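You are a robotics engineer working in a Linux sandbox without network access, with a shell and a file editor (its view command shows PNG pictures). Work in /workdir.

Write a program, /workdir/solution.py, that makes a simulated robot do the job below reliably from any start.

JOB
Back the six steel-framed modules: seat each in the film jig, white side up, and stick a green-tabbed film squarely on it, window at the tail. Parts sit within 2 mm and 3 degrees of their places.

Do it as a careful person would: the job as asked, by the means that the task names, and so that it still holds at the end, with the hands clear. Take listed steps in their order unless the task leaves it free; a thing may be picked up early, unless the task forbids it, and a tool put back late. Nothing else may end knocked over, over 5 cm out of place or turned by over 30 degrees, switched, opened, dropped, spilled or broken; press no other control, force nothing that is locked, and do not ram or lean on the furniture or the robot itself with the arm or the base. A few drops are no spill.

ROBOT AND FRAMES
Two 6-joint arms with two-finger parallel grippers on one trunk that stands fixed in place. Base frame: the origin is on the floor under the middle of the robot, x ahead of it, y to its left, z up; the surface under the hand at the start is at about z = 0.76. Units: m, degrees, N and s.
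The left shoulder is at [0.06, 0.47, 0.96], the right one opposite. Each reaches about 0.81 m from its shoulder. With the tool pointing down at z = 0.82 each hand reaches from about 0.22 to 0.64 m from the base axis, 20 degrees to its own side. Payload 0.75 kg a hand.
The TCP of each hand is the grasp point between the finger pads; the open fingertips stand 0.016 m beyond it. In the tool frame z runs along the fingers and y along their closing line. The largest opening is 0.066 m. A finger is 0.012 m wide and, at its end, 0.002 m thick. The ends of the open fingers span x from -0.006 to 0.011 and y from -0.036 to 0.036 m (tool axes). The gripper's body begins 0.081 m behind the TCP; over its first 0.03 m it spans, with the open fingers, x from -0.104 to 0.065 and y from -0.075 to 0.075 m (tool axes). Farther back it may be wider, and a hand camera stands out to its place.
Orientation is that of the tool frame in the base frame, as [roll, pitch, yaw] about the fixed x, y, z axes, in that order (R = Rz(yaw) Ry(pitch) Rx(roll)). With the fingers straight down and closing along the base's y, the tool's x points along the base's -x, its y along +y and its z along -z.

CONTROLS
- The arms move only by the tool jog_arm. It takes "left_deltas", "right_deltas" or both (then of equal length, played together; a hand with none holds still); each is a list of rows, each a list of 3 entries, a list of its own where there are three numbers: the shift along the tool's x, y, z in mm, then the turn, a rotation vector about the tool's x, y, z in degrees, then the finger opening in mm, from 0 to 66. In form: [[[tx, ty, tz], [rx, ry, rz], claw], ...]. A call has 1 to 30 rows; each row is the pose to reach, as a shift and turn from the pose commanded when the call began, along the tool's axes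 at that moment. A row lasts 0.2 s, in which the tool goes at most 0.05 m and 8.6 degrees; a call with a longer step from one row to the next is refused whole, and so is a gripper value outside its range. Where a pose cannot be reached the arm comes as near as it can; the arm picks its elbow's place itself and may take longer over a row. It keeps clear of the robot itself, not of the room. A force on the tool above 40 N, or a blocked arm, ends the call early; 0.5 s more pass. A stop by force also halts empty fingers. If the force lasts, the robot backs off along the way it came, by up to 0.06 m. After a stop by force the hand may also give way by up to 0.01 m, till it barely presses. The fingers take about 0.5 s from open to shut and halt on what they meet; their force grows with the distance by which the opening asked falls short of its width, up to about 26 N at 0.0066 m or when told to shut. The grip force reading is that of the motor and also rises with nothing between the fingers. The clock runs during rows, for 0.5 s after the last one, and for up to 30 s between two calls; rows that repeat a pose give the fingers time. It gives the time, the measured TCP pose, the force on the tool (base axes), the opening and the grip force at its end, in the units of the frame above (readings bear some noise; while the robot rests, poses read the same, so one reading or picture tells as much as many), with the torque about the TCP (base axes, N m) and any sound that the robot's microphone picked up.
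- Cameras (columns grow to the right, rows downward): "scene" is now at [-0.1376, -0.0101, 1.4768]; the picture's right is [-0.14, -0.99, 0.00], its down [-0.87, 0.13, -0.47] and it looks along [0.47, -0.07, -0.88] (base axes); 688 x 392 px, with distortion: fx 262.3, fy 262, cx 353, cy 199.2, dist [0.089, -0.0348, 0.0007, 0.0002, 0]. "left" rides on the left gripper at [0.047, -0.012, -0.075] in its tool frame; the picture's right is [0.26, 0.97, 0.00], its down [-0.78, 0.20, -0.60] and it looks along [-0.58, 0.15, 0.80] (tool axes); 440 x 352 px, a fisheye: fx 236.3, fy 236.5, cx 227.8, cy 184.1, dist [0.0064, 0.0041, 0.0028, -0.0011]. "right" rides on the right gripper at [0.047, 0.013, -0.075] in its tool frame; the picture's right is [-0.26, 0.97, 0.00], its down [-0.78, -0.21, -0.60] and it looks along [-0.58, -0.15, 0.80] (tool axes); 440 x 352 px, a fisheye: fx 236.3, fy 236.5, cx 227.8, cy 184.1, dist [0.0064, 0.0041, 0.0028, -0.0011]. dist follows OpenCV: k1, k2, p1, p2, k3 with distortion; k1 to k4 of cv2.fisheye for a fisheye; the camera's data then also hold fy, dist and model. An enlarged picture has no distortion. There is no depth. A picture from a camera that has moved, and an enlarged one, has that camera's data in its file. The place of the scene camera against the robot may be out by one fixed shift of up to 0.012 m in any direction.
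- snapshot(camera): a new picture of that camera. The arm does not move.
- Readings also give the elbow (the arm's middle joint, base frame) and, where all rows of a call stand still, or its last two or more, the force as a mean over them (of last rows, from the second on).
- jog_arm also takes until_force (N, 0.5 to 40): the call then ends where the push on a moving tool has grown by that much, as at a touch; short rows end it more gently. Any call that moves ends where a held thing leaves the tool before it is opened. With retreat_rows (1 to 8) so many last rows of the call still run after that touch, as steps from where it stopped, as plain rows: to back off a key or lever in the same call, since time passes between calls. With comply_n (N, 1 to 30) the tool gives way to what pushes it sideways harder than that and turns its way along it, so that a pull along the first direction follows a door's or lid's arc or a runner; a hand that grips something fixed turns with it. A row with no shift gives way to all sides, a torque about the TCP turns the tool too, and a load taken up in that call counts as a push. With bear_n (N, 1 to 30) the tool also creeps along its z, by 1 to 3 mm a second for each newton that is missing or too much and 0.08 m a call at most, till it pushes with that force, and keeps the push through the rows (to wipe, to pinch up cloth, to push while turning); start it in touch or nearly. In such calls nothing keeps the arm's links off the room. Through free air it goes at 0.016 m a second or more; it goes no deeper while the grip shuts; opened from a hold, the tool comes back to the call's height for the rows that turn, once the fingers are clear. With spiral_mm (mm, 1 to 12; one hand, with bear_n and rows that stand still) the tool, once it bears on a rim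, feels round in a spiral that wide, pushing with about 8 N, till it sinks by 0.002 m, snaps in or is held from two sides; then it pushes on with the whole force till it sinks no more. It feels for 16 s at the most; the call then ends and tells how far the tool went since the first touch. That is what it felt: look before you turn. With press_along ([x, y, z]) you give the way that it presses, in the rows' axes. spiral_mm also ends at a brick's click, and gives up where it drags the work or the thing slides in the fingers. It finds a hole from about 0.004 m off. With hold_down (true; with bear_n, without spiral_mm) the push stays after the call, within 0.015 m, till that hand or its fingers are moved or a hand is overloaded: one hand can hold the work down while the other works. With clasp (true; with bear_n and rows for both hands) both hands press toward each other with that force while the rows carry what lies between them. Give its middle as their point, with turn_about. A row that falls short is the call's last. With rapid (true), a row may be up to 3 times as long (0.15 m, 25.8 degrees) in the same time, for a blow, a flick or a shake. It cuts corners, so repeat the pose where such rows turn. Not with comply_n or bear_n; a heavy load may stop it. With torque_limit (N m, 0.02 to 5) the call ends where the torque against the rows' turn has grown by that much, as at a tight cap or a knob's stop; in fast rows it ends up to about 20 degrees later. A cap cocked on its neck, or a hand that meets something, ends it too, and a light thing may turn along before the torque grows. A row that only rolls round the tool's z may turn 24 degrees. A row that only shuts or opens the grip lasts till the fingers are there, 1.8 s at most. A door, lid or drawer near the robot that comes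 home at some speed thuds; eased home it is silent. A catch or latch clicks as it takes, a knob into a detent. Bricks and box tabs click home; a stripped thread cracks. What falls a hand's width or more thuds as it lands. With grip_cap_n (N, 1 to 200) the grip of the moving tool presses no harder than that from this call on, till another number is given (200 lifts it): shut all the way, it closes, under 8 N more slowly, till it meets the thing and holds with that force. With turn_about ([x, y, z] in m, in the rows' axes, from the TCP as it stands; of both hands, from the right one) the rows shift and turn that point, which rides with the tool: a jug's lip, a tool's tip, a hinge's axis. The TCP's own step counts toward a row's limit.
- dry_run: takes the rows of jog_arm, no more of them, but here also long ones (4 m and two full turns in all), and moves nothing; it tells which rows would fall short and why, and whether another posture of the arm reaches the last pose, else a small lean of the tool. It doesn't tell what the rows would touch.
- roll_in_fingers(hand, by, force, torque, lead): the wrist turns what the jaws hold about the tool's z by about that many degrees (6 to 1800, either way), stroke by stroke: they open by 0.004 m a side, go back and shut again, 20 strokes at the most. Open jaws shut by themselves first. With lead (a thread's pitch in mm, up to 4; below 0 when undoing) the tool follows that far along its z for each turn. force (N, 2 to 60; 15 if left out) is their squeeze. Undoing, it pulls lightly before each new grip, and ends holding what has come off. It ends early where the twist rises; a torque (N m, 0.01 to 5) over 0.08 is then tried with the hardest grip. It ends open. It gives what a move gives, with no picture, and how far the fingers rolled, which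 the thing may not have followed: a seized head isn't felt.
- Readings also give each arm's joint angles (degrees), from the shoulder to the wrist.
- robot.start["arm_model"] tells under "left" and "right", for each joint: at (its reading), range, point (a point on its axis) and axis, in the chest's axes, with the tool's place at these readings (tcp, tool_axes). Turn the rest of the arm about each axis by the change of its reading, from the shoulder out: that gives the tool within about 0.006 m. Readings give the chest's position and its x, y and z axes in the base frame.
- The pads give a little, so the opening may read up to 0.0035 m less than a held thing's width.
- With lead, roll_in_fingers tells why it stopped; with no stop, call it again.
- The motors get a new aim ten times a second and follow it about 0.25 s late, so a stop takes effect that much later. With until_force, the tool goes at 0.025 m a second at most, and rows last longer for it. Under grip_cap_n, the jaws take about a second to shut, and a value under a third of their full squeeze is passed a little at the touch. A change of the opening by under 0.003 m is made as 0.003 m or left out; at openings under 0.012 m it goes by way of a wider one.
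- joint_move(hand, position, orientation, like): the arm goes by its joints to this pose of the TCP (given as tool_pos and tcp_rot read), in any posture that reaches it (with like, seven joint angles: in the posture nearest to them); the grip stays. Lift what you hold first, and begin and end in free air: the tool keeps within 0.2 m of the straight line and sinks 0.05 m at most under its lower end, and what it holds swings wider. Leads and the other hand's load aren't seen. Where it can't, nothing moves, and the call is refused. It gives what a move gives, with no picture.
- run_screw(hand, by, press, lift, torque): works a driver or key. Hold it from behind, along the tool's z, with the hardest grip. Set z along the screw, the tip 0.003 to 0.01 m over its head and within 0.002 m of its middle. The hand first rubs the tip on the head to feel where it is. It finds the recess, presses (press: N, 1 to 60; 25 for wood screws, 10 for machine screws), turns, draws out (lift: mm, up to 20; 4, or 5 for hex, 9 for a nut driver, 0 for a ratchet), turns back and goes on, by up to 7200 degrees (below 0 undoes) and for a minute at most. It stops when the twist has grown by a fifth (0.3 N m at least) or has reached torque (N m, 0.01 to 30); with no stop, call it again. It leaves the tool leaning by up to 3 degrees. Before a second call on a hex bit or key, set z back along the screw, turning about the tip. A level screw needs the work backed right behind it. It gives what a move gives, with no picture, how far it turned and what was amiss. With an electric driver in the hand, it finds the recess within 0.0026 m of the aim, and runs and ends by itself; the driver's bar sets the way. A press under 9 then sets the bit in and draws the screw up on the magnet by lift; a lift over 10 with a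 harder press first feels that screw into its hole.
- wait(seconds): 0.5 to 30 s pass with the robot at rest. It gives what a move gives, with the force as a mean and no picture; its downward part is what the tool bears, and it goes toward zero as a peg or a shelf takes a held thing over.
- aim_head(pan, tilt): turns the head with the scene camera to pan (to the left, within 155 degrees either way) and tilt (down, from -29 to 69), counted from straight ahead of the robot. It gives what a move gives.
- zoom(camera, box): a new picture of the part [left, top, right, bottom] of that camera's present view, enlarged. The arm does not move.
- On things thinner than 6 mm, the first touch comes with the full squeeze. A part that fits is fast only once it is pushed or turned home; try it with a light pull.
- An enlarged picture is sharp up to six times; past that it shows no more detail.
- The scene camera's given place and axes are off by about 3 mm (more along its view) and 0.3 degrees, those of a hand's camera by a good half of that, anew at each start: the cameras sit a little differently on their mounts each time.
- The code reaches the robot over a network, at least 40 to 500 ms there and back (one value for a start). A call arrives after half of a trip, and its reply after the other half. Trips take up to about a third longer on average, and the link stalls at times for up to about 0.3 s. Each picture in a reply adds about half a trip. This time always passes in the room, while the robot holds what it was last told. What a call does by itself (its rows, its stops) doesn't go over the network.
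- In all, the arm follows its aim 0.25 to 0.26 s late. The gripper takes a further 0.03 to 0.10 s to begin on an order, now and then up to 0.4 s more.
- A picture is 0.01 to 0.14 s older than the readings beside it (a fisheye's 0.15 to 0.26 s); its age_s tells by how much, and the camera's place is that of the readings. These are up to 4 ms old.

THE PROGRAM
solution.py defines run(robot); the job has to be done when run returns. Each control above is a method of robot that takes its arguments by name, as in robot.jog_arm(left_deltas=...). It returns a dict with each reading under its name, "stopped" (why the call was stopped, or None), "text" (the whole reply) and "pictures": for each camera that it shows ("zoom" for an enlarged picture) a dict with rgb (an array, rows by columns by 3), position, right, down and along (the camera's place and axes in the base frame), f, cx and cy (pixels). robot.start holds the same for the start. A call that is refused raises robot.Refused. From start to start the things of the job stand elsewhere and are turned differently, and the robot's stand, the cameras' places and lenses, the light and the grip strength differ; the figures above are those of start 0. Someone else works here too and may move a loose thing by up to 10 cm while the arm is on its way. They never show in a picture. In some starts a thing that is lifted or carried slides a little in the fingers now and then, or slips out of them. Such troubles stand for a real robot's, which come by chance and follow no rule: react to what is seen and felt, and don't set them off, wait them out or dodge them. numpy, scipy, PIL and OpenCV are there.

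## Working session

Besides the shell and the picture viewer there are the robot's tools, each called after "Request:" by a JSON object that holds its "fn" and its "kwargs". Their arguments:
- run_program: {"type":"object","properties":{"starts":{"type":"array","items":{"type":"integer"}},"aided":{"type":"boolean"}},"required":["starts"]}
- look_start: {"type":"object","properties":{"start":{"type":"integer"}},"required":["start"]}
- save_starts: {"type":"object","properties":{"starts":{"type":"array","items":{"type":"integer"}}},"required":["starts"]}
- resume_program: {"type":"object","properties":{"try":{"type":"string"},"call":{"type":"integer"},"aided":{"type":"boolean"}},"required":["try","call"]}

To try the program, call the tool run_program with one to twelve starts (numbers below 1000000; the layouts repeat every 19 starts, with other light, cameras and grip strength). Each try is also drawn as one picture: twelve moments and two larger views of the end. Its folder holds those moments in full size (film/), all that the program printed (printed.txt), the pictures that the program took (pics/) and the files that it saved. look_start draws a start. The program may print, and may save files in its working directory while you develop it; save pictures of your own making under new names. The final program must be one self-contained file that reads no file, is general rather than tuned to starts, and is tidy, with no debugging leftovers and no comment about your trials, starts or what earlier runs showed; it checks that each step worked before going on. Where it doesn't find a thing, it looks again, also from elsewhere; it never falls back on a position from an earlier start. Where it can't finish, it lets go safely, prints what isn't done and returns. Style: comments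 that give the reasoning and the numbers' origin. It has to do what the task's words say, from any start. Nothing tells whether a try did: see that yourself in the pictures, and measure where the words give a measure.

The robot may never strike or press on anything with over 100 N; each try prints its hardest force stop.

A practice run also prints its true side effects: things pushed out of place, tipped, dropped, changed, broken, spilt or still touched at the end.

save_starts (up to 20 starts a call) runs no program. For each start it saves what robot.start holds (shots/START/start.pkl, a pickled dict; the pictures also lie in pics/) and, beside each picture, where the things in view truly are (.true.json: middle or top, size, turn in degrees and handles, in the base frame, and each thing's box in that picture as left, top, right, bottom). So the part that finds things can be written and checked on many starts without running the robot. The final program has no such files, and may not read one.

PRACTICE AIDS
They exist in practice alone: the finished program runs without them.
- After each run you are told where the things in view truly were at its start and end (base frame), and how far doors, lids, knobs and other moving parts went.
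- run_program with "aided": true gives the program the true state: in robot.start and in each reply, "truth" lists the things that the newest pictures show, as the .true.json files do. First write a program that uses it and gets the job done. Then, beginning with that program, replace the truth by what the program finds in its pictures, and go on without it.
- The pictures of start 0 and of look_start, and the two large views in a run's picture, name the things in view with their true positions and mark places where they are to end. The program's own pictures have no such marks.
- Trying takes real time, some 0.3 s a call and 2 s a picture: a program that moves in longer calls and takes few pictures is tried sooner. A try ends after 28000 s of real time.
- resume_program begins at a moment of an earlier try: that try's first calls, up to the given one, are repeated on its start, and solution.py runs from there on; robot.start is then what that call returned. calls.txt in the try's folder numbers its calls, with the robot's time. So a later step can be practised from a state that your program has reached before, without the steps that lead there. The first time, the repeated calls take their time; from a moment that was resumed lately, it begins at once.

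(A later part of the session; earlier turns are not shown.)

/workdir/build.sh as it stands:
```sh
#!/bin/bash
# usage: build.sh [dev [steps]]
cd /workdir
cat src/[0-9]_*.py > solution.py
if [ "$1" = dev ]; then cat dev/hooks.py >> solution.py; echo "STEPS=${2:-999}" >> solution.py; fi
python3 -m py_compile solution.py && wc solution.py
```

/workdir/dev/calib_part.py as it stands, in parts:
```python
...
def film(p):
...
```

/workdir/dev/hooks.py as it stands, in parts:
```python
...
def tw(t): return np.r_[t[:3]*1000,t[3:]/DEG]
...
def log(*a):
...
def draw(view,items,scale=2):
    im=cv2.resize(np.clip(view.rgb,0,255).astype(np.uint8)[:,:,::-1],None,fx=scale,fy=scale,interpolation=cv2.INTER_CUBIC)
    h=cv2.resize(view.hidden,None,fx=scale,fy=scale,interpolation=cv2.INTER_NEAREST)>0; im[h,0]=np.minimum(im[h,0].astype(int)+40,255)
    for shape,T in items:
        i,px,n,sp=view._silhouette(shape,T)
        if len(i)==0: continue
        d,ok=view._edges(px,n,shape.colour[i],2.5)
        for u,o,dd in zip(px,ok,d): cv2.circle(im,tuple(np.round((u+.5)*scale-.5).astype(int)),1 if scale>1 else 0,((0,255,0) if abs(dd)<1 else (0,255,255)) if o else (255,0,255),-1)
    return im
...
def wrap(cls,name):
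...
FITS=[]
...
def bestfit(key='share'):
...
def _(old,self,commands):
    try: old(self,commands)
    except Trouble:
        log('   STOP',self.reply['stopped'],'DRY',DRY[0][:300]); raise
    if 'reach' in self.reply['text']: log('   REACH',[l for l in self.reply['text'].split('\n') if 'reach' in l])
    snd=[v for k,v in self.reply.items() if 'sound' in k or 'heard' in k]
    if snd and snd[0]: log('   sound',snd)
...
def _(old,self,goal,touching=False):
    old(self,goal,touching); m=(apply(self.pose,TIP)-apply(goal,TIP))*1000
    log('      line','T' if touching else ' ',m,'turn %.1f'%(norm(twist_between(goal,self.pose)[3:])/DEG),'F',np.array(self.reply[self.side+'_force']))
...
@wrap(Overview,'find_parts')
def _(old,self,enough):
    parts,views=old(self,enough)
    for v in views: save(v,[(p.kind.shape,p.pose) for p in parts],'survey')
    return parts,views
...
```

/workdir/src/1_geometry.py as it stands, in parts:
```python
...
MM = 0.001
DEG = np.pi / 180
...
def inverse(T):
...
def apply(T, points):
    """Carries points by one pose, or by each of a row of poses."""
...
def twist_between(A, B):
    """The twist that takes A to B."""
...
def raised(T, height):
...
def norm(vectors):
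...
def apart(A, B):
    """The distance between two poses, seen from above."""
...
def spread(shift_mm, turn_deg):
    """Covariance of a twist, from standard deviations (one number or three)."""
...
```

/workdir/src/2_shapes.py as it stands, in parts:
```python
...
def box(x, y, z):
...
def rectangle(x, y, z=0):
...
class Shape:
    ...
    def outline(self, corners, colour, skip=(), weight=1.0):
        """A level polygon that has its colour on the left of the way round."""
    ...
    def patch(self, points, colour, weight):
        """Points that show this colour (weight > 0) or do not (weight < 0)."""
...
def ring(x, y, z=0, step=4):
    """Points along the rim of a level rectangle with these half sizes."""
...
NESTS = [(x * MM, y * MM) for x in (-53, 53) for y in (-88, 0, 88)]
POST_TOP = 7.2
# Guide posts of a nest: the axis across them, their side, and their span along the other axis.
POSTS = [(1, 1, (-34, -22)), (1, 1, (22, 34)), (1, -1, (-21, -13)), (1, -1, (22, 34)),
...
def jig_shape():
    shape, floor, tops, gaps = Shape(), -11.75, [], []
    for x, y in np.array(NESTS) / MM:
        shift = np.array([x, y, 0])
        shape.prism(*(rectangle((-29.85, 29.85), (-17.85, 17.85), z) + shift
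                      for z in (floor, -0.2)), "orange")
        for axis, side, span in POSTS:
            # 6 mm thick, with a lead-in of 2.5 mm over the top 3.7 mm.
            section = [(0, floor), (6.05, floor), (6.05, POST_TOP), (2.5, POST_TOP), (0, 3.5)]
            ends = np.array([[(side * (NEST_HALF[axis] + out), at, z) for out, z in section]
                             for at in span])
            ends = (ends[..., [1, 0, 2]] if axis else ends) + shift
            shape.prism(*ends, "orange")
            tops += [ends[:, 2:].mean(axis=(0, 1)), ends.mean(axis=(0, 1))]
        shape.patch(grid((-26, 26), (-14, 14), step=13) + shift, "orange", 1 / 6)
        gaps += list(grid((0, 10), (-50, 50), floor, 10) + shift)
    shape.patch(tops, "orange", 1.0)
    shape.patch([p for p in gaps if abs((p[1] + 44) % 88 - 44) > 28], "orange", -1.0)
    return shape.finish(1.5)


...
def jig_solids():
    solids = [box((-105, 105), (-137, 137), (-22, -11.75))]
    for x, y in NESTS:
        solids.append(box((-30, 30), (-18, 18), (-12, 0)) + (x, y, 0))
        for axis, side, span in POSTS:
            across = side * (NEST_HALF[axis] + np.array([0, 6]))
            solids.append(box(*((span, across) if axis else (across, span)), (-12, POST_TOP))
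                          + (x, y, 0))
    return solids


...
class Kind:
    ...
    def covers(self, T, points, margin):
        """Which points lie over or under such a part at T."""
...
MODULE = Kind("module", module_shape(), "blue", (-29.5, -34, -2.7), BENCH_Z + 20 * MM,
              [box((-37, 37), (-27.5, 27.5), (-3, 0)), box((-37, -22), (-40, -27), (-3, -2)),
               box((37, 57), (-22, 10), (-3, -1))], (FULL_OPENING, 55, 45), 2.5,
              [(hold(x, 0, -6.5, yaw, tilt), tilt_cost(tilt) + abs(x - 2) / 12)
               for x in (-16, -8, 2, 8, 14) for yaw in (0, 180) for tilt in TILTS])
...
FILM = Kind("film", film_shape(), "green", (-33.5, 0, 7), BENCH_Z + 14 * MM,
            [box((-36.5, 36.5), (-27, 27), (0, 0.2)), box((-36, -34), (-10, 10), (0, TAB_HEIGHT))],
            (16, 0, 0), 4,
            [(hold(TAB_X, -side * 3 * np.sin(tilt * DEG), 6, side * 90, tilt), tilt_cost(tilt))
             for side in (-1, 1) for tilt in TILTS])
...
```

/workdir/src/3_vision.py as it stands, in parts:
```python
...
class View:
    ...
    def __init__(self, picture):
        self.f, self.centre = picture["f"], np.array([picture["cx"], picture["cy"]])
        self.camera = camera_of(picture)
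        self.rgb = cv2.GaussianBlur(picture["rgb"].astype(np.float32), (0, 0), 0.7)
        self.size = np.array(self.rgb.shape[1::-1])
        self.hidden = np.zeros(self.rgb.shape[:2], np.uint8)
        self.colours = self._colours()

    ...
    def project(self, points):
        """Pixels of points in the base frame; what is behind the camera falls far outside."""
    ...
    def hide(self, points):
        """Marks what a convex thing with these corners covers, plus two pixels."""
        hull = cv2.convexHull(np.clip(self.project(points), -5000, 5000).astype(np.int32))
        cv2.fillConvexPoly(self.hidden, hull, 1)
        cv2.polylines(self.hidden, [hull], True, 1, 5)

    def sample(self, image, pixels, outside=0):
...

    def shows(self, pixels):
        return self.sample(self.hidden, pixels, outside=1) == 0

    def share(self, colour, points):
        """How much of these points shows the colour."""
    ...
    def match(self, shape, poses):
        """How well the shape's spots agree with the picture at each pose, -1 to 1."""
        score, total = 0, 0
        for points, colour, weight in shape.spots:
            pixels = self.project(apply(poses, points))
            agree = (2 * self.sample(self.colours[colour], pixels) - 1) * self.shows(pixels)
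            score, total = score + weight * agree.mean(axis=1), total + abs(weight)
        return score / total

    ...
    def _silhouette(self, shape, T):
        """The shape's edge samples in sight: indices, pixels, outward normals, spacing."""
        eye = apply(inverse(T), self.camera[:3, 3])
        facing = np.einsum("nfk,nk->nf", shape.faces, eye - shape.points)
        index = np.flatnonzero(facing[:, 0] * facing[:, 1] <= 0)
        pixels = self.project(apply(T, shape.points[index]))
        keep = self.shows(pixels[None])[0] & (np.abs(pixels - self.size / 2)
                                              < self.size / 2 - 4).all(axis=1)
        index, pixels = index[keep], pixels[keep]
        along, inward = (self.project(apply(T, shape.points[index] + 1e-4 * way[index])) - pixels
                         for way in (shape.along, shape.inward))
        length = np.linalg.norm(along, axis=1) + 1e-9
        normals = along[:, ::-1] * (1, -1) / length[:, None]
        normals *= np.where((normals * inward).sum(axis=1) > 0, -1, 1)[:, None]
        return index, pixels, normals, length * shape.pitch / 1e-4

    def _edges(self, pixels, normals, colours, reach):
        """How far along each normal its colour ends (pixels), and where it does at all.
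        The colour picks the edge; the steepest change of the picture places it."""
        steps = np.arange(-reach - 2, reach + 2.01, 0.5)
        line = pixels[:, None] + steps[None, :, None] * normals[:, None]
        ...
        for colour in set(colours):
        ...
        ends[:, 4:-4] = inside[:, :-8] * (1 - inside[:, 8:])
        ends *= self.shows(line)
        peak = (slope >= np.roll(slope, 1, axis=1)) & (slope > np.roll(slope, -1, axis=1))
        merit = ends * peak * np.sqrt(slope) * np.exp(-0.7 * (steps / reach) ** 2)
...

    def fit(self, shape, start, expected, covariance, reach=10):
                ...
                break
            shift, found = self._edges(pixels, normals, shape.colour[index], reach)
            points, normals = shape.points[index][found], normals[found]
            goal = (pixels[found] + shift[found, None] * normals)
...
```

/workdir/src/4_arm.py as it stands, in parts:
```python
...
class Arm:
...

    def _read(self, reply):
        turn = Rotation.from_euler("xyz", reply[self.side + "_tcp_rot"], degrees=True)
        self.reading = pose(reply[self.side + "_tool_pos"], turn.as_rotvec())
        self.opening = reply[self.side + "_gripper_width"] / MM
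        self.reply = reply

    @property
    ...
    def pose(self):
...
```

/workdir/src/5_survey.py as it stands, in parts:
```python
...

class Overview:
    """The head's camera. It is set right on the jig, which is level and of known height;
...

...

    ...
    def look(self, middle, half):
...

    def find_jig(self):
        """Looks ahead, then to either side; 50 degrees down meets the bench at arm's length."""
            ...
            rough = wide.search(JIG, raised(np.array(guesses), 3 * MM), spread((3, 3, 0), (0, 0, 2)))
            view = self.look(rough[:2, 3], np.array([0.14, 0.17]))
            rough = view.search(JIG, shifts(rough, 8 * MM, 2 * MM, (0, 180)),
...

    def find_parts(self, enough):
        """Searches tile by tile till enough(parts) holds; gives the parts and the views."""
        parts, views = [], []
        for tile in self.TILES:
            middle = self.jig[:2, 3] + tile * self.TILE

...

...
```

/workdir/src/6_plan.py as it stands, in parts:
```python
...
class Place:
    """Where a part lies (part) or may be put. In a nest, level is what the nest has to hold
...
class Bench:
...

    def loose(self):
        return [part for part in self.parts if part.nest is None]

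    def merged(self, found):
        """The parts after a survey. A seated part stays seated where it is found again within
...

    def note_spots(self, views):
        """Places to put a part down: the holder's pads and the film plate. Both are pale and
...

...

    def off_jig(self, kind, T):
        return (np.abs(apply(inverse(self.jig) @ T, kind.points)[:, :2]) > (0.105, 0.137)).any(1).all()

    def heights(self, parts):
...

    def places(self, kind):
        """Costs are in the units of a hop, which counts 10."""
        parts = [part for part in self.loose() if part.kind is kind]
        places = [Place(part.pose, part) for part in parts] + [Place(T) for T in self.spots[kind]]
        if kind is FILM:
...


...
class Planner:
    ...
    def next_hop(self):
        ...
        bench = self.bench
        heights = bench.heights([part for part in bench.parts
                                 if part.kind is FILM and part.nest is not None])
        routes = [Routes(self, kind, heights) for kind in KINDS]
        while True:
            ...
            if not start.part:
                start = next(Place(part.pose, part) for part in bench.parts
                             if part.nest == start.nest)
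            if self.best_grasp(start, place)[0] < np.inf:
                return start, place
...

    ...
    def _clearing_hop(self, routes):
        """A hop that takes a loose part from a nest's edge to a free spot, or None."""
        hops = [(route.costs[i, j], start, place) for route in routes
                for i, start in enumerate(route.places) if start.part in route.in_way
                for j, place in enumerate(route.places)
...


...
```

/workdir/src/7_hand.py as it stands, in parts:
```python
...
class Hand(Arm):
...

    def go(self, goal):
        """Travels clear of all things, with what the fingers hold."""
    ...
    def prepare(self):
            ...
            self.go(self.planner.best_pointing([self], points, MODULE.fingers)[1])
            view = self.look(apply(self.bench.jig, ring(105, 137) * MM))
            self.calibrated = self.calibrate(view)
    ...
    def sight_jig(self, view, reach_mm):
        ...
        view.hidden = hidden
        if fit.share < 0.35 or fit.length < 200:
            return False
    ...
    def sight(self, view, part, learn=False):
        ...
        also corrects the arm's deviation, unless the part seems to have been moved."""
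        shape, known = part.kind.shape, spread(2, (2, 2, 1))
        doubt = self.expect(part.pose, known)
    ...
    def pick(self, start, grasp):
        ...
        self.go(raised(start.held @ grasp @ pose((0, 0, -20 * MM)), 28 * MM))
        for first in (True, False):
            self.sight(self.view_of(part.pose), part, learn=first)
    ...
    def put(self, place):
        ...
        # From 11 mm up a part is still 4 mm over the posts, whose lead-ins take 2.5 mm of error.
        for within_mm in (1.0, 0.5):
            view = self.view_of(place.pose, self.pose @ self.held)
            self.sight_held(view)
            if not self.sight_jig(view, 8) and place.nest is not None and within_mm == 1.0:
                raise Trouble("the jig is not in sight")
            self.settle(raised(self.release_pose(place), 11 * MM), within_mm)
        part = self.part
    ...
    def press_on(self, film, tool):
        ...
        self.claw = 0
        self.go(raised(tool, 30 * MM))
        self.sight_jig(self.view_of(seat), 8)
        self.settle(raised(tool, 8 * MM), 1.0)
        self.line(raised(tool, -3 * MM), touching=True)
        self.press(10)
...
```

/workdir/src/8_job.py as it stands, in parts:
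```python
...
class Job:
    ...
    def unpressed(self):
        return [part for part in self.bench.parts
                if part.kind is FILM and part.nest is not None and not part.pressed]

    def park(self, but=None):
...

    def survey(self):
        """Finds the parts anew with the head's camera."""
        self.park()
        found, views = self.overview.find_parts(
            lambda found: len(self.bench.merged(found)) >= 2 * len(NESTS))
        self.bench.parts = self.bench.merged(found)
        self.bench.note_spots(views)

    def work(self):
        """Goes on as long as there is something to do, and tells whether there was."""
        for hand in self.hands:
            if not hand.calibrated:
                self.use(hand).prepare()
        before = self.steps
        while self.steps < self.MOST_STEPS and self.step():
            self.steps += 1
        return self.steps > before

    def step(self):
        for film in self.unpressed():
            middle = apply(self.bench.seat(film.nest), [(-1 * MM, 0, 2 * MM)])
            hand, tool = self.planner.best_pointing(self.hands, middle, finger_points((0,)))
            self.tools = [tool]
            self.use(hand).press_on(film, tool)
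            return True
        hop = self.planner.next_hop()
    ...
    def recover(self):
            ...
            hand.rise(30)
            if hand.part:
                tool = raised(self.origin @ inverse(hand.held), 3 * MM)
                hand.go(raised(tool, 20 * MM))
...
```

```bash
cd /workdir; python3 - <<'E'
def sub(f,*pairs):
    s=open(f).read()
    for a,b in zip(pairs[::2],pairs[1::2]):
        assert s.count(a)==1,(f,a,s.count(a)); s=s.replace(a,b)
    open(f,'w').write(s)
sub('src/2_shapes.py',
'''POST_TOP = 7.2
''','''PLATE, POST_TOP = ((-99.3, 113.3), (-137.3, 137.3)), 7.2
''',
'''    shape.patch(tops, "orange", 1.0)
''','''    shape.outline(rectangle(*PLATE, -12), "light", weight=0.5)
    shape.patch(tops, "orange", 1.0)
''',
"box((-105, 105), (-137, 137), (-22, -11.75))","box(*PLATE, (-22, -12))")
sub('src/3_vision.py',
'''        self.hidden = np.zeros(self.rgb.shape[:2], np.uint8)
''','''        # For each pixel, the height under which all is hidden by something known.
        self.hidden = np.zeros(self.rgb.shape[:2], np.float32)
''',
'''        cv2.fillConvexPoly(self.hidden, hull, 1)
        cv2.polylines(self.hidden, [hull], True, 1, 5)
''','''        mask = cv2.fillConvexPoly(np.zeros_like(self.hidden), hull, 1)
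        cv2.polylines(mask, [hull], True, 1, 5)
        self.hidden = np.maximum(self.hidden, mask * np.float32(points[:, 2].max() + MM))
''',
'''    def shows(self, pixels):
        return self.sample(self.hidden, pixels, outside=1) == 0
''','''    def shows(self, pixels, z):
        return self.sample(self.hidden, np.rint(pixels), outside=9) < z
''',
'''            pixels = self.project(apply(poses, points))
            agree = (2 * self.sample(self.colours[colour], pixels) - 1) * self.shows(pixels)
''','''            points = apply(poses, points)
            pixels = self.project(points)
            agree = 2 * self.sample(self.colours[colour], pixels) - 1
            agree *= self.shows(pixels, points[..., 2])
''',
'''        pixels = self.project(apply(T, shape.points[index]))
        keep = self.shows(pixels[None])[0] & (np.abs(pixels - self.size / 2)
                                              < self.size / 2 - 4).all(axis=1)
        index, pixels = index[keep], pixels[keep]
''','''        points = apply(T, shape.points)
        index = index[self.shows(self.project(points), points[:, 2])[index]]
        pixels = self.project(points[index])
''',
'''    def _edges(self, pixels, normals, colours, reach):''','''    def _edges(self, pixels, z, normals, colours, reach):''',
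'''        ends *= self.shows(line)
''','''        # Colours are judged two pixels to either side, which have to be in sight as well.
        ends *= cv2.erode(self.shows(line, z[:, None]).astype(np.uint8), np.ones((1, 5)))
''',
'''            shift, found = self._edges(pixels, normals, shape.colour[index], reach)
''','''            z = apply(T, shape.points[index])[:, 2]
            shift, found = self._edges(pixels, z, normals, shape.colour[index], reach)
''')
sub('src/3_vision.py',"# Colours are judged two pixels to either side, which have to be in sight as well.","# The rim of the picture or of a hidden patch is no edge.")
for f in ('dev/hooks.py','dev/lib.py'):
    sub(f,"view._edges(px,n,","view._edges(px,apply(T,shape.points[i])[:,2],n,")
sub('src/5_survey.py',
'''    def find_parts(self, enough):
        """Searches tile by tile till enough(parts) holds; gives the parts and the views."""
        parts, views = [], []
''','''    def find_parts(self, known, enough):
        """Searches tile by tile for more parts till enough(parts) holds; gives the views too."""
        parts, views = list(known), []
''',
'''class Overview:''','''def lies_at(view, kind, T):
    """Whether the head's camera sees such a part within 2.5 mm and 3 degrees of T."""
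    fit = view.fit(kind.shape, T, T, spread((3, 3, 0.3), (0.2, 0.2, 3)), 7)
    return (fit.share > 0.45 and view.match(kind.shape, fit.pose[None])[0] > 0.4
            and apart(fit.pose, T) < 2.5 * MM and abs(twist_between(T, fit.pose)[5]) < 3 * DEG)


class Overview:''',
'''    def find_jig(self):''','''    def look_at_jig(self, jig):
        return self.look(jig[:2, 3], np.array([0.14, 0.17]))

    def find_jig(self):''',
"self.look(rough[:2, 3], np.array([0.14, 0.17]))","self.look_at_jig(rough)")
s=open('src/6_plan.py').read()
a=s.index("    def merged(self"); b=s.index("    def note_spots")
s=s[:a]+s[b:]
open('src/6_plan.py','w').write(s)
sub('src/6_plan.py',
'''        return (np.abs(apply(inverse(self.jig) @ T, kind.points)[:, :2]) > (0.105, 0.137)).any(1).all()
''','''        local, (low, high) = apply(inverse(self.jig) @ T, kind.points)[:, :2], np.transpose(PLATE)
        return ((local < low * MM) | (local > high * MM)).any(axis=1).all()
''',
'''    def loose(self):''','''    def seated(self, kind):
        return [part for part in self.parts if part.kind is kind and part.nest is not None]

    def loose(self):''',
'''    def places(self, kind):''','''    def on_top_of(self, part):
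        """The loose parts that lie on this one."""
        points = apply(part.pose, part.kind.points)

        def lies_on(other):
            shared = points[other.kind.covers(other.pose, points, -2 * MM)]
            return len(shared) > 1 and apply(inverse(other.pose), shared)[:, 2].mean() < 0

        return [other for other in self.loose() if other is not part and lies_on(other)]

    def places(self, kind):''',
'''        parts = [part for part in self.loose() if part.kind is kind]
''','''        parts = [part for part in self.loose() if part.kind is kind and not self.on_top_of(part)]
''',
'''        heights = bench.heights([part for part in bench.parts
                                 if part.kind is FILM and part.nest is not None])
''','''        heights = bench.heights(bench.seated(FILM))
''',
'''                start = next(Place(part.pose, part) for part in bench.parts
                             if part.nest == start.nest)
''','''                start = next(Place(part.pose, part) for part in bench.seated(MODULE)
                             if part.nest == start.nest)
''',
'''        """A hop that takes a loose part from a nest's edge to a free spot, or None."""
''','''        """A hop that takes a loose part off a nest or another part to a free spot, or None."""
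        in_way = set().union(*(route.in_way for route in routes),
                             *map(self.bench.on_top_of, self.bench.loose()))
''',
"if start.part in route.in_way","if start.part in in_way")
s=open('src/8_job.py').read()
a=s.index("    def survey(self"); b=s.index("    def work(self")
s=s[:a]+'''    def survey(self):
        """Finds the parts anew with the head's camera. What was seated has to be seen in its seat
        again. A hidden module stays, unless its pedestal shows or it is found to lie askew."""
        self.park()
        bench = self.bench
        view = self.overview.look_at_jig(bench.jig)
        sure = [film for film in bench.seated(FILM) if lies_at(view, FILM, bench.seat(film.nest))]
        backed, hidden = [film.nest for film in sure], []
        for module in bench.seated(MODULE):
            seat = bench.seat(module.nest)
            if module.nest in backed or lies_at(view, MODULE, seat):
                sure.append(module)
            elif view.share("orange", apply(seat, ring(24, 12, -3) * MM)) < 0.2:
                hidden.append(module)

        def with_hidden(parts):
            return parts + [module for module in hidden if not any(
                part.kind is MODULE and norm(part.tab - module.tab) < 12 * MM for part in parts)]

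        parts, views = self.overview.find_parts(
            sure, lambda parts: len(with_hidden(parts)) >= 2 * len(NESTS))
        bench.parts = with_hidden(parts)
        bench.note_spots(views)

'''+s[b:]
open('src/8_job.py','w').write(s)
sub('src/8_job.py',
'''        return [part for part in self.bench.parts
                if part.kind is FILM and part.nest is not None and not part.pressed]
''','''        return [film for film in self.bench.seated(FILM) if not film.pressed]
''',
"(-1 * MM, 0, 2 * MM)","(-1 * MM, 0, 5 * MM)",
'''            if hand.part:
''','''            if hand.part:
''')
sub('src/7_hand.py',
'''        self.go(raised(tool, 30 * MM))
''','''        self.go(raised(tool, 30 * MM))
''',
"raised(tool, 8 * MM), 1.0","raised(tool, 5 * MM), 1.5",
"raised(tool, -3 * MM)","raised(tool, -6 * MM)",
"for within_mm in (1.0, 0.5):","for first in (True, False):",
"within_mm == 1.0:","first:",
"11 * MM), within_mm)","11 * MM), 1.0)",
"ring(105, 137) * MM","np.array(rectangle(*PLATE)) * MM",
"spread(2, (2, 2, 1))","spread(3, (2, 2, 1))",
"fit.length < 200","fit.length < 150",
'''    def go(self, goal):''','''    def _read(self, reply):
        super()._read(reply)
        if "left the tool" in (reply.get("stopped") or ""):
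            self.part = self.held = None

    def go(self, goal):''')
sub('dev/hooks.py',
'''def _(old,self,enough):
    parts,views=old(self,enough)
    for v in views:''','''def _(old,self,known,enough):
    parts,views=old(self,known,enough)
    for v in views[:4]:''',
'''    try: old(self,commands)
    except Trouble:''','''    q0,c0=self.angles,self.command
    try:
        old(self,commands)
        with open('jogs.pkl','ab') as f: pickle.dump((self.side,q0,c0,np.array(commands),self.angles,self.part.kind.name if self.part else None,self.lags.copy(),TOUCH[0],list(self.reply[self.side+'_force']),NOW[0]),f)
    except Trouble:''',
'''    old(self,goal,touching); m=''','''    TOUCH[0]=touching; old(self,goal,touching); TOUCH[0]=False; m=''',
"FITS=[]\n","""FITS=[]; TOUCH=[False]
@wrap(Arm,'press')
def _(old,self,n):
    TOUCH[0]=True; old(self,n); TOUCH[0]=False
_lies=lies_at
def lies_at(view,kind,T):
    FITS.clear(); r=_lies(view,kind,T); sh,f=bestfit(); log('     lies',kind.name,r,'%.2f m%.2f'%(f.share,view.match(sh,f.pose[None])[0]),tw(twist_between(T,f.pose))); return r
""".replace("def lies_at","def lies_at"))
E
./build.sh dev
```

```text
 1756 10262 86555 solution.py
```

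Request:
{"fn": "run_program", "kwargs": {"starts": [3], "aided": true}}

```text
start 3: the program ran to its end; ended at 1172 s after 1026 calls; force stops 2, the hardest at 40 N; side effects: none; picture: runs/023_start3/film.png
truly, at the start (base frame, m): steel-framed module middle [0.295, 0.415, 0.779], turned -2.0 degrees; green-tabbed film middle [0.274, -0.124, 0.783], turned -169.0 degrees; steel-framed module middle [0.297, 0.331, 0.779], turned 0.0 degrees; green-tabbed film middle [0.287, -0.258, 0.784], turned -12.0 degrees; steel-framed module middle [0.3, 0.248, 0.779], turned 4.0 degrees; green-tabbed film middle [0.277, -0.345, 0.783], turned 175.0 degrees; steel-framed module middle [0.401, 0.43, 0.779], turned -178.0 degrees; green-tabbed film middle [0.412, -0.159, 0.784], turned 0.0 degrees; steel-framed module middle [0.404, 0.347, 0.779], turned 178.0 degrees; green-tabbed film middle [0.412, -0.222, 0.784], turned 0.0 degrees; steel-framed module middle [0.406, 0.263, 0.779], turned -179.0 degrees; green-tabbed film middle [0.4, -0.33, 0.782], turned 5.0 degrees; tweezer leaf middle [0.532, 0.072, 0.767], turned to 5.0 degrees (shut 5.0, open 0.0); plastic tweezers middle [0.532, 0.078, 0.762], turned 90.0 degrees; gel pick-up stick middle [0.532, 0.205, 0.822], turned 90.0 degrees; module holder middle [0.351, 0.339, 0.768], turned -88.0 degrees
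truly, at the end (base frame, m): steel-framed module middle [0.318, 0.132, 0.784], turned 0.0 degrees; green-tabbed film middle [0.413, 0.137, 0.795], turned 0.0 degrees; steel-framed module middle [0.424, -0.044, 0.784], turned 0.0 degrees; green-tabbed film middle [0.286, -0.258, 0.784], turned -11.0 degrees; steel-framed module middle [0.318, -0.044, 0.784], turned 0.0 degrees; green-tabbed film middle [0.275, -0.346, 0.779], turned 175.0 degrees; steel-framed module middle [0.318, 0.044, 0.784], turned 0.0 degrees; green-tabbed film middle [0.414, -0.039, 0.795], turned 0.0 degrees; steel-framed module middle [0.424, 0.132, 0.784], turned 0.0 degrees; green-tabbed film middle [0.308, 0.05, 0.795], turned 0.0 degrees; steel-framed module middle [0.424, 0.044, 0.784], turned 0.0 degrees; green-tabbed film middle [0.414, 0.049, 0.795], turned 0.0 degrees; module holder middle [0.35, 0.339, 0.768], turned -88.0 degrees; spent liner middle [0.425, 0.615, 0.76], its own corners [[0.463, 0.481, 0.76], [0.543, 0.689, 0.761], [0.386, 0.749, 0.761], [0.307, 0.542, 0.76]], 100% lying open; spent liner middle [0.409, 0.629, 0.761], its own corners [[0.408, 0.49, 0.763], [0.544, 0.665, 0.762], [0.41, 0.767, 0.77], [0.275, 0.592, 0.76]], 100% lying open; spent liner middle [0.4, 0.641, 0.761], its own corners [[0.476, 0.524, 0.762], [0.492, 0.745, 0.763], [0.324, 0.758, 0.76], [0.308, 0.536, 0.765]], 100% lying open
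truly, parts that move: tweezer leaf turns from 5 (shut) to 0 (open) degrees: 5 at the start, 5 to 5 on the way, 5 at the end
the left hand does not get to its place; looking again
stopped in row 9 (left hand): the force on the tool passed its limit at 40 N (the readings are from after the stop); the commanded pose is now the measured one; looking again
the film is not in the fingers as it should be; looking again
the film can't be put down as it is held; looking again
the film is not in the fingers as it should be; looking again
the film can't be put down as it is held; looking again
Not done: nest 1 has no film, nest 3 has no film
```

```bash
cd /workdir/runs/023_start3; grep -E "pick|put|press|TROUBLE|STOP|CHECK|SURVEY|REACH|sound|END|GIVEN" log.txt | cut -c1-130
```

```text
   3.6 SURVEY 12 (0, 0, 0, 0, 0, 0) spots [12, 54] cpu 3.5 jig [353.8  57.7 782.    0.    0.    0. ] tall [array([ 638.5, -374.2, 
  43.8  pick left module [ 409.7  264.8  779.3   -0.     0.1 -179.1] tilt 10 x 2
  64.8  put 4 0 [406.8  57.7 785.    0.    0.    0. ]
  91.2   CHECK False [-0.5 -3.2  0.3 -9.5 -0.6  2.9]
  91.2  pick left module [406.3  54.5 785.3  -9.5  -0.4   3. ] tilt -0 x 2
 118.2  put 4 0 [406.8  57.7 785.    0.    0.    0. ]
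 137.8   CHECK True [ 0.2 -0.3  0.3  1.  -0.   0.1]
 137.8  pick left module [282.6 260.7 780.6   0.6  -0.    4. ] tilt -0 x 2
 158.6  put 0 0 [300.8 -30.3 785.    0.    0.    0. ]
 181.2   CHECK True [-0.3 -0.2  0.3  1.2  0.   0.2]
 181.2  pick left module [408.7 349.9 777.3  -0.1   0.3 178.2] tilt 10 x 2
 199.2  put 5 0 [406.7 145.7 785.    0.    0.    0. ]
 221.7   CHECK True [-0.4  0.3  0.4  0.3 -0.2  0. ]
 221.7  pick left module [282.2 346.3 777.4   1.2   0.1  -0.4] tilt 20 x 2
 249.5  put 1 0 [300.8  57.7 785.    0.    0.    0. ]
 270.7   CHECK True [-0.   0.3  0.4  0.3 -0.3 -0.1]
 270.7  pick left module [279.8 430.9 777.    0.6   0.3  -1.6] tilt 20 x 2
 291.1  put 2 0 [300.7 145.7 785.    0.    0.    0. ]
 308.5   CHECK True [-0.3 -0.1  0.5  0.6 -0.3  0.1]
 308.5  pick left module [ 406.3  433.9  777.3   -0.2   -0.1 -177.7] tilt 20 x 8
 331.8  put 3 0 [406.8 -30.3 785.    0.    0.    0. ]
 351.0 TROUBLE <run_path>.Trouble: the left hand does not get to its place
 380.2 SURVEY 12 (1, 1, 1, 0, 1, 1) spots [12, 54] cpu 2.5 jig [353.8  57.7 782.    0.    0.    0. ] tall [array([ 638.5, -374.2, 
 380.2  pick right module [300.8  58.  785.4   0.3  -0.3  -0.1] tilt -0 x 2
 407.1  put 3 0 [406.8 -30.3 785.    0.    0.    0. ]
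 424.7   CHECK False [ 1.7  1.7  3.7 -7.  -6.3  0.9]
 424.7  pick right module [408.5 -28.6 788.7  -7.1  -6.2   1.3] tilt -0 x 2
 448.8  put 3 0 [406.8 -30.3 785.    0.    0.    0. ]
 462.3   CHECK True [ 0.8 -0.1 -0.3  0.7  1.6 -0. ]
 473.4  pick left module [ 406.2  435.9  778.5   -0.2   -0.3 -177.4] tilt 10 x 2
 499.9  put 1 0 [300.8  57.7 785.    0.    0.    0. ]
 522.2   CHECK True [-0.2  0.1  0.4  0.9  0.   0.2]
 532.4  pick right film [ 406.3 -151.5  773.1    0.    -0.2    0.1] tilt 10 x -35
 551.0  put 3 1 [406.8 -30.3 785.    0.    0.    0. ]
 564.4   CHECK True [ 0.3 -0.6  0.5  0.2 -0.2  0.3]
 564.4  press right 3 [409.8 -30.3 806.  180.    0.  180. ]
 582.2   CHECK True [ 0.4 -0.7  0.7 -0.2  0.4  0.2]
 592.9  pick left film [ 266.8 -116.1  775.     0.2    0.7 -168.7] tilt 27 x -35
 619.8  put 5 1 [406.7 145.7 785.    0.    0.    0. ]
 622.4    STOP stopped in row 9 (left hand): the force on the tool passed its limit at 40 N (the readings are from after the stop)
 622.4 TROUBLE <run_path>.Trouble: stopped in row 9 (left hand): the force on the tool passed its limit at 40 N (the readings are 
 624.2    STOP stopped in row 6 (left hand): the force on the tool passed its limit at 40 N (the readings are from after the stop)
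 639.1 SURVEY 13 (1, 1, 1, 2, 1, 1) spots [12, 54] cpu 2.2 jig [353.8  57.7 782.    0.    0.    0. ] tall [array([ 638.5, -374.2, 
 639.1  pick left film [ 260.7  -98.7  773.     1.2    0.5 -166.5] tilt -10 x -35
 671.8  put 5 1 [406.7 145.7 785.    0.    0.    0. ]
 682.7 TROUBLE <run_path>.Trouble: the film is not in the fingers as it should be
 715.3 SURVEY 13 (1, 1, 1, 2, 1, 1) spots [12, 54] cpu 2.2 jig [353.8  57.7 782.    0.    0.    0. ] tall [array([ 638.5, -374.2, 
 715.3  pick right film [ 260.7  -99.3  773.2    0.1    0.1 -167.1] tilt 20 x -35
 743.2  put 1 1 [300.8  57.7 785.    0.    0.    0. ]
 743.2 TROUBLE <run_path>.Trouble: the film can't be put down as it is held
 764.8 SURVEY 12 (1, 1, 1, 2, 1, 1) spots [12, 54] cpu 2.0 jig [353.8  57.7 782.    0.    0.    0. ] tall [array([ 638.5, -374.2, 
 764.8  pick right film [ 262.2  -95.1  779.2   -9.8    2.6 -169.6] tilt -0 x -35
 792.1  put 1 1 [300.8  57.7 785.    0.    0.    0. ]
 814.0   CHECK False [ 1.3 -0.7  0.8  0.5 -0.2  0.4]
 826.4  pick left film [302.1  57.  785.8   0.5  -0.2   0.4] tilt -0 x -35
 845.0  put 5 1 [406.7 145.7 785.    0.    0.    0. ]
 864.4   CHECK False [ 1.1 -1.1  1.2 -0.8  0.6 -0.1]
 873.5  pick right film [ 404.8 -214.   775.2    0.3    0.1    0.1] tilt -20 x -35
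 894.3  put 1 1 [300.8  57.7 785.    0.    0.    0. ]
 909.8   CHECK True [ 0.  -0.1  1.   0.2  0.3 -0.2]
 920.4  press left 1 [306.5  57.7 805.9 180.  -10.  180. ]
 937.8   CHECK True [ 0.2  0.1  0.7  0.1  0.4 -0.3]
 937.8  pick left film [407.8 144.7 786.2  -0.8   0.6  -0.1] tilt 10 x -35
 956.8  put 5 1 [406.7 145.7 785.    0.    0.    0. ]
 974.7   CHECK True [-0.5 -0.7  0.7  0.5  0.6  0.2]
 974.7  press left 5 [412.5 145.7 805.9 180.  -10.  180. ]
 989.9   CHECK True [-0.5 -0.7  0.4 -0.7  0.3  0.2]
 999.0  pick right film [ 391.4 -316.9  776.1   25.3   -2.2    5. ] tilt 20 x -35
1018.9  put 4 1 [406.8  57.7 785.    0.    0.    0. ]
1041.1   CHECK True [ 0.  -0.8  0.4 -0.4 -0.1  0. ]
1051.8  press left 4 [ 412.3   59.5  805.9 -180.   -10.  -165. ]
1073.1   CHECK True [ 0.1 -0.8  0.7  0.5  0.5  0. ]
1083.8  pick right film [ 279.8 -250.1  775.2    0.2   -0.1  -11.8] tilt 27 x -35
1101.5  put 0 1 [300.8 -30.3 785.    0.    0.    0. ]
1106.1 TROUBLE <run_path>.Trouble: the film is not in the fingers as it should be
1127.9 SURVEY 12 (1, 2, 1, 2, 2, 2) spots [12, 54] cpu 1.4 jig [353.8  57.7 782.    0.    0.    0. ] tall [array([ 638.5, -374.2, 
1127.9  pick right film [ 269.5 -336.6  775.3   -1.     0.8  174.8] tilt 27 x -35
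1151.5  put 2 1 [300.7 145.7 785.    0.    0.    0. ]
1151.5 TROUBLE <run_path>.Trouble: the film can't be put down as it is held
1171.8 END cpu 60
```

```bash
cd /workdir/runs/023_start3; sec(){ awk -v a=$1 -v b=$2 '$1>=a && $1<=b' log.txt | cut -c1-180; echo; }; sec 64.9 91.2 | head -14; sec 332 352; sec 407.2 424.7 | head -16; sec 593 626
```

```text
  76.4       travel left [ 401.9   57.6  829.  -179.9   -9.7    0.3] [ 0.3 -0.5 -1.5] q [-53.8  36.7  59.6   9.6  60.1 121.9]
  76.4     held 0.65 912 m0.81 w 53.8 28.0 slip [ 1.1 -0.2  2.   0.3 -0.9 -0.2] o010
  76.4     jig True 0.85 1590 tip moved [-2.1  2.2 -0.3] [ 0.1  0.1 -0.2] o011
  78.4       line   [-1.3 -0.  -0.3] turn 0.3 F [-0.3  1.   3.2]
  79.7       line   [ 0.6 -0.7 -0.6] turn 0.3 F [-6.3  9.8  1.7]
  79.7     held 0.66 898 m0.76 w 53.8 28.7 slip [ 0.   0.1 -0.4 -0.9 -0.2 -0. ] 
  79.7     jig True 0.81 1485 tip moved [-0.  -0.2  0. ] [0.1 0.1 0. ] o012
  81.4       line   [-0.8  0.9  0.1] turn 0.1 F [-1.7  3.8  1.9]
  82.7       line   [-0.6  0.3  0.5] turn 0.2 F [-7.5  9.9  0.6]
  84.7       line T [ 2.6 -3.4  6.8] turn 1.0 F [-4.1  5.4  8.6]
  87.0       grip 66.0 65.9 0.0 F [ 0.6 -1.6 -0.2]
  89.3       line T [ 0.  -0.2  1.5] turn 0.3 F [ 7.1 -8.6 -5. ]
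  91.2       line   [-0.6  0.6  0.3] turn 0.3 F [-0.1 -1.4 -5.7]
  91.2     jig True 0.79 1320 tip moved [-0.3  0.1 -0.3] [0.1 0.  0. ] o013
 344.7       travel left [406.5 -30.3 828.5 179.7 -20.4   0.3] [-1.9  0.8 -2. ] q [-61.4  21.7  32.6  19.2  68.6 114.3]
 344.7     held 0.61 981 m0.79 w 53.8 28.3 slip [ 0.3 -0.2  2.9  0.7 -3.4 -0.2] o052
 344.7     jig True 0.81 498 tip moved [-0.8  1.1  0.2] [ 0.2  0.1 -0.1] o053
 347.1       line   [-0.7  0.1 -2.3] turn 0.2 F [-2.3  4.5  2. ]
 348.4       line   [ 0.1 -0.3  4.5] turn 0.3 F [ 1.1 -4.1 -4.9]
 349.7       line   [-1.3  1.1 -4.7] turn 0.4 F [-4.9  9.9  2.8]
 351.0       line   [ 0.6 -1.8  8.4] turn 0.7 F [  9.2 -16.7  -3.5]
 351.0 TROUBLE <run_path>.Trouble: the left hand does not get to its place

 410.7       travel right [405.1 -31.1 826.3 179.4   0.3   0.1] [ 0.   0.1 -0.1] q [  52.6   28.8   44.6   -3.    73.1 -130.6]
 410.7     held 0.58 727 m0.66 w 53.8 27.8 slip [-0.  -0.1  0.   0.4  0.3  0.1] 
 410.7     jig True 0.83 964 tip moved [-2.3 -1.2 -0.7] [ 0.4 -0.2  0.1] o059
 412.7       line   [-4.2 -4.2 -5.3] turn 1.1 F [-3.6 -4.9  2.3]
 414.1       line   [0.6 0.7 0.3] turn 0.3 F [-6.1 -8.1  2. ]
 414.1     held 0.67 836 m0.73 w 53.8 28.0 slip [-0.   0.1 -0.  -0.3 -0.2 -0. ] 
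 414.1     jig True 0.83 990 tip moved [-0.4  0.2  0.3] [-0.  0.  0.] o060
 415.7       line   [-0.2  1.  -0.3] turn 0.4 F [12.4 15.7 -3.9]
 417.0       line   [-0.3  0.7  0.9] turn 0.2 F [ -9.7 -14.2   0.8]
 419.0       line T [1.2 1.2 5.4] turn 0.4 F [1.6 2.9 9.7]
 420.9       grip 66.0 65.9 0.1 F [-0.6  1.3  2.1]
 422.8       line T [ 0.4 -0.9 -1.7] turn 0.3 F [ 0.  -0.3 -5.9]
 424.7       line   [0.8 1.2 0.5] turn 0.5 F [ 3.9  5.6 -5.1]
 424.7     jig True 0.79 1217 tip moved [ 0.  -0.1 -0.1] [ 0. -0.  0.] o061
 424.7     sight module 0.62 979 m0.89 off [ 1.7  1.7  3.7 -7.  -6.3  0.9] now [408.5 -28.6 788.7  -7.1  -6.2   1.3] tip moved [0. 0. 0.] o062
 424.7   CHECK False [ 1.7  1.7  3.7 -7.  -6.3  0.9]
 603.0       travel left [ 296.8  -91.   841.8 -179.2  -27.2  -79. ] [ 0.6  0.6 -2. ] q [ -65.6   34.9   57.3   -7.5   40.  -161.2]
 603.0     sight film 0.75 681 m0.58 off [ 0.6  0.5  0.2 -0.2  0.1 -0.1] now [ 266.5 -116.5  775.1   -0.     0.8 -168.7] tip moved [ 0.2  0.2 -0.1] o084
 605.1       line   [-1.8  1.6 -1.8] turn 0.4 F [-5.5 11.   2.4]
 606.4       line   [-0.7 -0.7 -0.7] turn 0.2 F [-5.7 11.4  1.6]
 606.4     sight film 0.76 652 m0.55 off [-0.1  0.1 -0.2  0.1 -0.   0. ] now [ 266.7 -116.6  774.9    0.1    0.8 -168.7] tip moved [0. 0. 0.] o085
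 608.0       line   [0.3 1.2 3.6] turn 0.2 F [  6.4 -15.1  -4.5]
 609.3       line   [ 1.3 -0.3 -0.7] turn 0.5 F [-3.6 10.4  2. ]
 610.6       line   [ 0.3 -1.2 -0.3] turn 0.4 F [-3.6 10.1  1.1]
 612.0       line   [-1.  -0.3  2.2] turn 0.3 F [ 0.3 -1.7 -6.4]
 614.5       line T [-1.1  1.  -1.6] turn 0.4 F [ 1.4 -1.2  3.9]
 616.4       grip 0 0.0 31.7 F [-3.   8.6  3.8]
 618.3       line T [-0.9  2.6 -9.8] turn 1.0 F [  2.2  -7.2 -13.1]
 619.8       line   [ -1.4   3.6 -14.7] turn 1.4 F [  4.8 -12.8 -15.7]
 619.8     held 0.74 468 m0.42 w 0.0 32.5 slip [ 0.8  0.8 -0.2  0.1  1.8  1.2] 
 619.8  put 5 1 [406.7 145.7 785.    0.    0.    0. ]
 622.4    STOP stopped in row 9 (left hand): the force on the tool passed its limit at 40 N (the readings are from after the stop); the commanded pose is now the measured one DRY e
 622.4 TROUBLE <run_path>.Trouble: stopped in row 9 (left hand): the force on the tool passed its limit at 40 N (the readings are from after the stop); the commanded pose is now th
 624.2    STOP stopped in row 6 (left hand): the force on the tool passed its limit at 40 N (the readings are from after the stop); the commanded pose is now the measured one DRY e
```

```bash
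cd /workdir/runs/023_start3; sec(){ awk -v a=$1 -v b=$2 '$1>=a && $1<=b' log.txt | cut -c1-180; echo; }; sec 639 683 | grep -v " film \[\| module \["; sec 715.3 744 | grep -v " module \["; sec 1084 1106.1; sec 1128 1152;  ls o08* o09* | tr '\n' ' '
```

```text
 639.1      lies film True 0.82 m0.93 [ 1.  -0.8 -0.   0.   0.   0.3]
 639.1      lies module True 0.73 m0.66 [-0.3  0.2 -0.   0.  -0.  -0.1]
 639.1      lies module True 0.74 m0.65 [ 0.2 -0.2 -0.   0.  -0.   0.1]
 639.1      lies module True 0.84 m0.90 [-0.2 -0.2  0.   0.1 -0.1  0.2]
 639.1      lies module True 0.87 m0.91 [-0.1 -0.1  0.   0.  -0.1  0.2]
 639.1      lies module True 0.85 m0.91 [-0.1  0.1  0.   0.  -0.1  0.2]
 639.1 SURVEY 13 (1, 1, 1, 2, 1, 1) spots [12, 54] cpu 2.2 jig [353.8  57.7 782.    0.    0.    0. ] tall [array([ 638.5, -374.2,  845. ]), array([ 640.8, -611. ,  845. ]), array([
 653.4       travel left [293.5 -88.  844.3 179.4  11.2 103.4] [ 0.6  0.8 -1.6] q [-67.1  24.4  33.1  -0.6  68.9   9.8]
 653.4     sight film 0.61 771 m0.78 off [-0.3 -1.1  1.1 -0.1  0.1  0. ] now [ 260.7  -97.9  773.7    1.1    0.6 -166.5] tip moved [-0.  -0.4 -0.4] o089
 655.6       line   [-1.8 -0.2 -0.7] turn 0.4 F [-2.4  5.3  2.1]
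 656.9       line   [-0.4 -0.9 -1.7] turn 0.4 F [  4.9 -13.7  -3.6]
 658.2       line   [-3.   3.5 -3.1] turn 1.1 F [ 0.2  0.  -4.3]
 659.5       line   [-0.8 -0.4 -2.2] turn 0.3 F [-3.2  7.4  2.3]
 659.5     sight film 0.55 664 m0.69 off [ 0.3 -0.2 -0.2  0.1 -0.1 -0.1] now [ 260.4  -97.7  773.5    1.2    0.5 -166.5] tip moved [0. 0. 0.] o090
 661.1       line   [-0.2 -0.7  2.4] turn 0.1 F [-0.2 -0.9 -5.3]
 662.4       line   [-0.9  1.4 -1.4] turn 0.4 F [-2.6  6.4  1.6]
 663.8       line   [-0.1 -0.6  0.9] turn 0.1 F [-2.7  4.6  1.3]
 666.2       line T [ 0.  -0.7  0.9] turn 0.5 F [ 0.5 -0.7  3.4]
 668.2       grip 0 0.0 31.6 F [-6.5 13.9  1.9]
 670.3       line T [-0.8  1.  -9.3] turn 0.7 F [  8.9 -22.8 -13. ]
 671.8       line   [ -0.7   1.3 -12.9] turn 0.6 F [  4.9 -12.5 -17.6]
 671.8     held 0.47 419 m0.44 w 0.0 32.2 slip [-0.7  3.8 -2.8  1.4  3.3  0.7] o091
 671.8  put 5 1 [406.7 145.7 785.    0.    0.    0. ]
 682.7       travel left [ 371.3  145.3  845.  -176.7    9.   -90. ] [ 1.5 -2.5  0.9] q [ -50.6   47.    74.6    9.5   65.8 -143.1]
 682.7     held 0.11 101 m-0.19 w 0.0 25.2 slip [1.2 1.1 0.1 4.8 0.3 0. ] o092
 682.7 TROUBLE <run_path>.Trouble: the film is not in the fingers as it should be

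 715.3      lies film True 0.82 m0.93 [ 1.  -0.8 -0.   0.   0.   0.3]
 715.3      lies module True 0.73 m0.65 [-0.3  0.2 -0.   0.  -0.  -0.1]
 715.3      lies module True 0.73 m0.65 [ 0.3 -0.2  0.   0.  -0.   0.1]
 715.3      lies module True 0.85 m0.90 [-0.2 -0.2  0.   0.1 -0.1  0.2]
 715.3      lies module True 0.86 m0.91 [-0.1 -0.1  0.   0.  -0.1  0.2]
 715.3      lies module True 0.85 m0.90 [-0.1  0.1  0.   0.  -0.1  0.2]
 715.3 SURVEY 13 (1, 1, 1, 2, 1, 1) spots [12, 54] cpu 2.2 jig [353.8  57.7 782.    0.    0.    0. ] tall [array([ 638.5, -374.2,  845. ]), array([ 640.8, -611. ,  845. ]), array([
 715.3       film [ 260.7  -99.3  773.2    0.1    0.1 -167.1]
 715.3       film [ 405.7 -214.4  773.9    0.1   -0.     0.1]
 715.3       film [ 392.2 -317.4  774.9   25.3   -2.3    5. ]
 715.3       film [ 269.6 -336.7  775.1   -1.     0.9  174.8]
 715.3       film [ 279.7 -250.   775.4    0.2    0.1  -11.8]
 715.3  pick right film [ 260.7  -99.3  773.2    0.1    0.1 -167.1] tilt 20 x -35
 727.5       travel right [ 291.2  -76.8  841.4 -179.9  -20.1  -77.1] [0.8 2.6 2.3] q [ 65.8  40.7  65.7 -15.7  78.6 -36.6]
 727.5     sight film 0.54 545 m0.68 off [-0.1  1.4  1.2 -0.4  0.4  0. ] now [ 260.9 -100.1  774.    -0.3    0.5 -167.1] tip moved [-0.2  0.5 -0.4] o096
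 730.0       line   [-0.8  1.   0.7] turn 0.3 F [0.7 2.5 4.7]
 731.3       line   [ 1.5 -0.4  0.4] turn 0.2 F [-2.9 -4.9  2.6]
 732.6       line   [-2.   0.5 -1.4] turn 0.4 F [ 3.9 10.2 -4.6]
 733.9       line   [-0.5  1.   1.6] turn 0.2 F [-0.5 -2.7 -5. ]
 733.9     sight film 0.54 432 m0.59 off [-0.3  0.3  0.3 -1.1 -0.9  0. ] now [ 261.3 -100.3  774.3   -1.3   -0.4 -167. ] tip moved [0. 0. 0.] o097
 735.5       line   [ 0.3  0.4 -0.5] turn 0.4 F [ 6.9 12.2 -4.1]
 737.8       line T [1.4 0.2 1.3] turn 0.2 F [0.6 1.5 2.8]
 739.7       grip 0 0.0 30.8 F [-1.9 -2.6  5.2]
 741.6       line T [-0.3 -0.7 -7.6] turn 0.4 F [  4.2   7.5 -13.2]
 743.2       line   [ 0.3 -2.  -9.1] turn 0.4 F [  6.5  11.3 -17.2]
 743.2     held 0.77 446 m0.39 w 0.2 31.9 slip [ -2.5  -3.   -4.2 -10.8   4.7   1.2] o098
 743.2  put 1 1 [300.8  57.7 785.    0.    0.    0. ]
 743.2 TROUBLE <run_path>.Trouble: the film can't be put down as it is held

1089.4       travel right [ 249.5 -225.   841.7 -179.9  -26.8 -101.8] [1.1 1.1 1.7] q [ 58.5  58.1  99.1 -12.4  72.1 -18.2]
1089.4     sight film 0.73 750 m0.62 off [ 0.4 -0.7  0.3  0.   0.2  0. ] now [ 280.  -250.6  775.3    0.2    0.2  -11.8] tip moved [-0.1  0.3 -0.1] o142
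1092.0       line   [ 0.5  1.4 -0.2] turn 0.2 F [1.1 2.6 2.2]
1093.3       line   [-0.3  0.7 -1.1] turn 0.2 F [ 3.3  5.6 -3.4]
1093.3     sight film 0.76 700 m0.60 off [-0.  -0.4 -0.2  0.1 -0.1 -0. ] now [ 279.9 -251.   775.1    0.3    0.   -11.8] tip moved [0. 0. 0.] o143
1095.8       line T [-0.1  0.7  0.9] turn 0.5 F [0.8 2.5 3.2]
1097.9       grip 0 0.0 31.6 F [-1.  -2.6  4.6]
1100.0       line T [-0.6 -0.8 -9.8] turn 0.9 F [  2.    1.7 -23.3]
1101.5       line   [-0.4  0.9 -1. ] turn 0.1 F [-0.4 -0.5 -6.1]
1101.5     held 0.81 494 m0.38 w 0.0 25.6 slip [  0.4   0.4 -14.7   0.7   0.8   0.9] o144
1101.5  put 0 1 [300.8 -30.3 785.    0.    0.    0. ]
1106.1       travel right [ 264.9  -19.6  855.7 -178.8  -27.5  -91.2] [-0.2  0.8 -1.2] q [ 70.5  23.9  34.  -13.5 103.6 -22.3]
1106.1     held 0.05 28 m-0.01 w 0.0 24.8 slip [-3.4  0.5 -3.1  3.7  4.  -2.2] o145
1106.1 TROUBLE <run_path>.Trouble: the film is not in the fingers as it should be

1137.2       travel right [ 305.2 -322.   842.6 -179.1  -26.   -95.6] [0.6 0.8 1.7] q [ 43.4  65.2 110.2 -22.4  63.1 -32.7]
1137.2     sight film 0.71 607 m0.71 off [-0.6  1.5 -0.9  0.3  0.4 -0. ] now [ 269.7 -337.6  774.7   -0.8    1.1  174.7] tip moved [-0.2  0.5  0.4] o149
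1139.6       line   [-0.3  1.3  1.1] turn 0.3 F [1.6 2.5 4.1]
1140.9       line   [-0.4 -0.6 -0.3] turn 0.4 F [2.  2.1 3.5]
1140.9     sight film 0.75 534 m0.61 off [-0.3 -0.2  0.1 -0.3 -0.4 -0. ] now [ 270.  -337.5  774.8   -1.1    0.7  174.7] tip moved [0. 0. 0.] o150
1142.5       line   [-1.7 -1.3 -0.7] turn 0.1 F [-4.9 -3.3  1.8]
1143.8       line   [-0.3 -0.2 -0.4] turn 0.2 F [-5.  -4.7  0.6]
1146.2       line T [2.9 3.8 1.2] turn 0.6 F [-2.4 -2.8  2.7]
1148.1       grip 0 0.0 31.7 F [-4.  -4.1  3.5]
1150.0       line T [-1.9  0.7 -3.4] turn 0.7 F [  2.7   3.3 -13.3]
1151.5       line   [-0.2  1.1 -1. ] turn 0.1 F [ 0.3  0.7 -5.8]
1151.5     held 0.93 810 m0.70 w 0.0 31.4 slip [-2.5  4.2 -3.1 27.5  0.6  0.2] o151
1151.5  put 2 1 [300.7 145.7 785.    0.    0.    0. ]
1151.5 TROUBLE <run_path>.Trouble: the film can't be put down as it is held

o080_see.jpg o081_jig.jpg o082_jig.jpg o083_see.jpg o084_see.jpg o085_see.jpg o086_survey.jpg o087_survey.jpg o088_survey.jpg o089_see.jpg o090_see.jpg o091_held.jpg o092_held.jpg o093_survey.jpg o094_survey.jpg o095_survey.jpg o096_see.jpg o097_see.jpg o098_held.jpg o099_survey.jpg 
```

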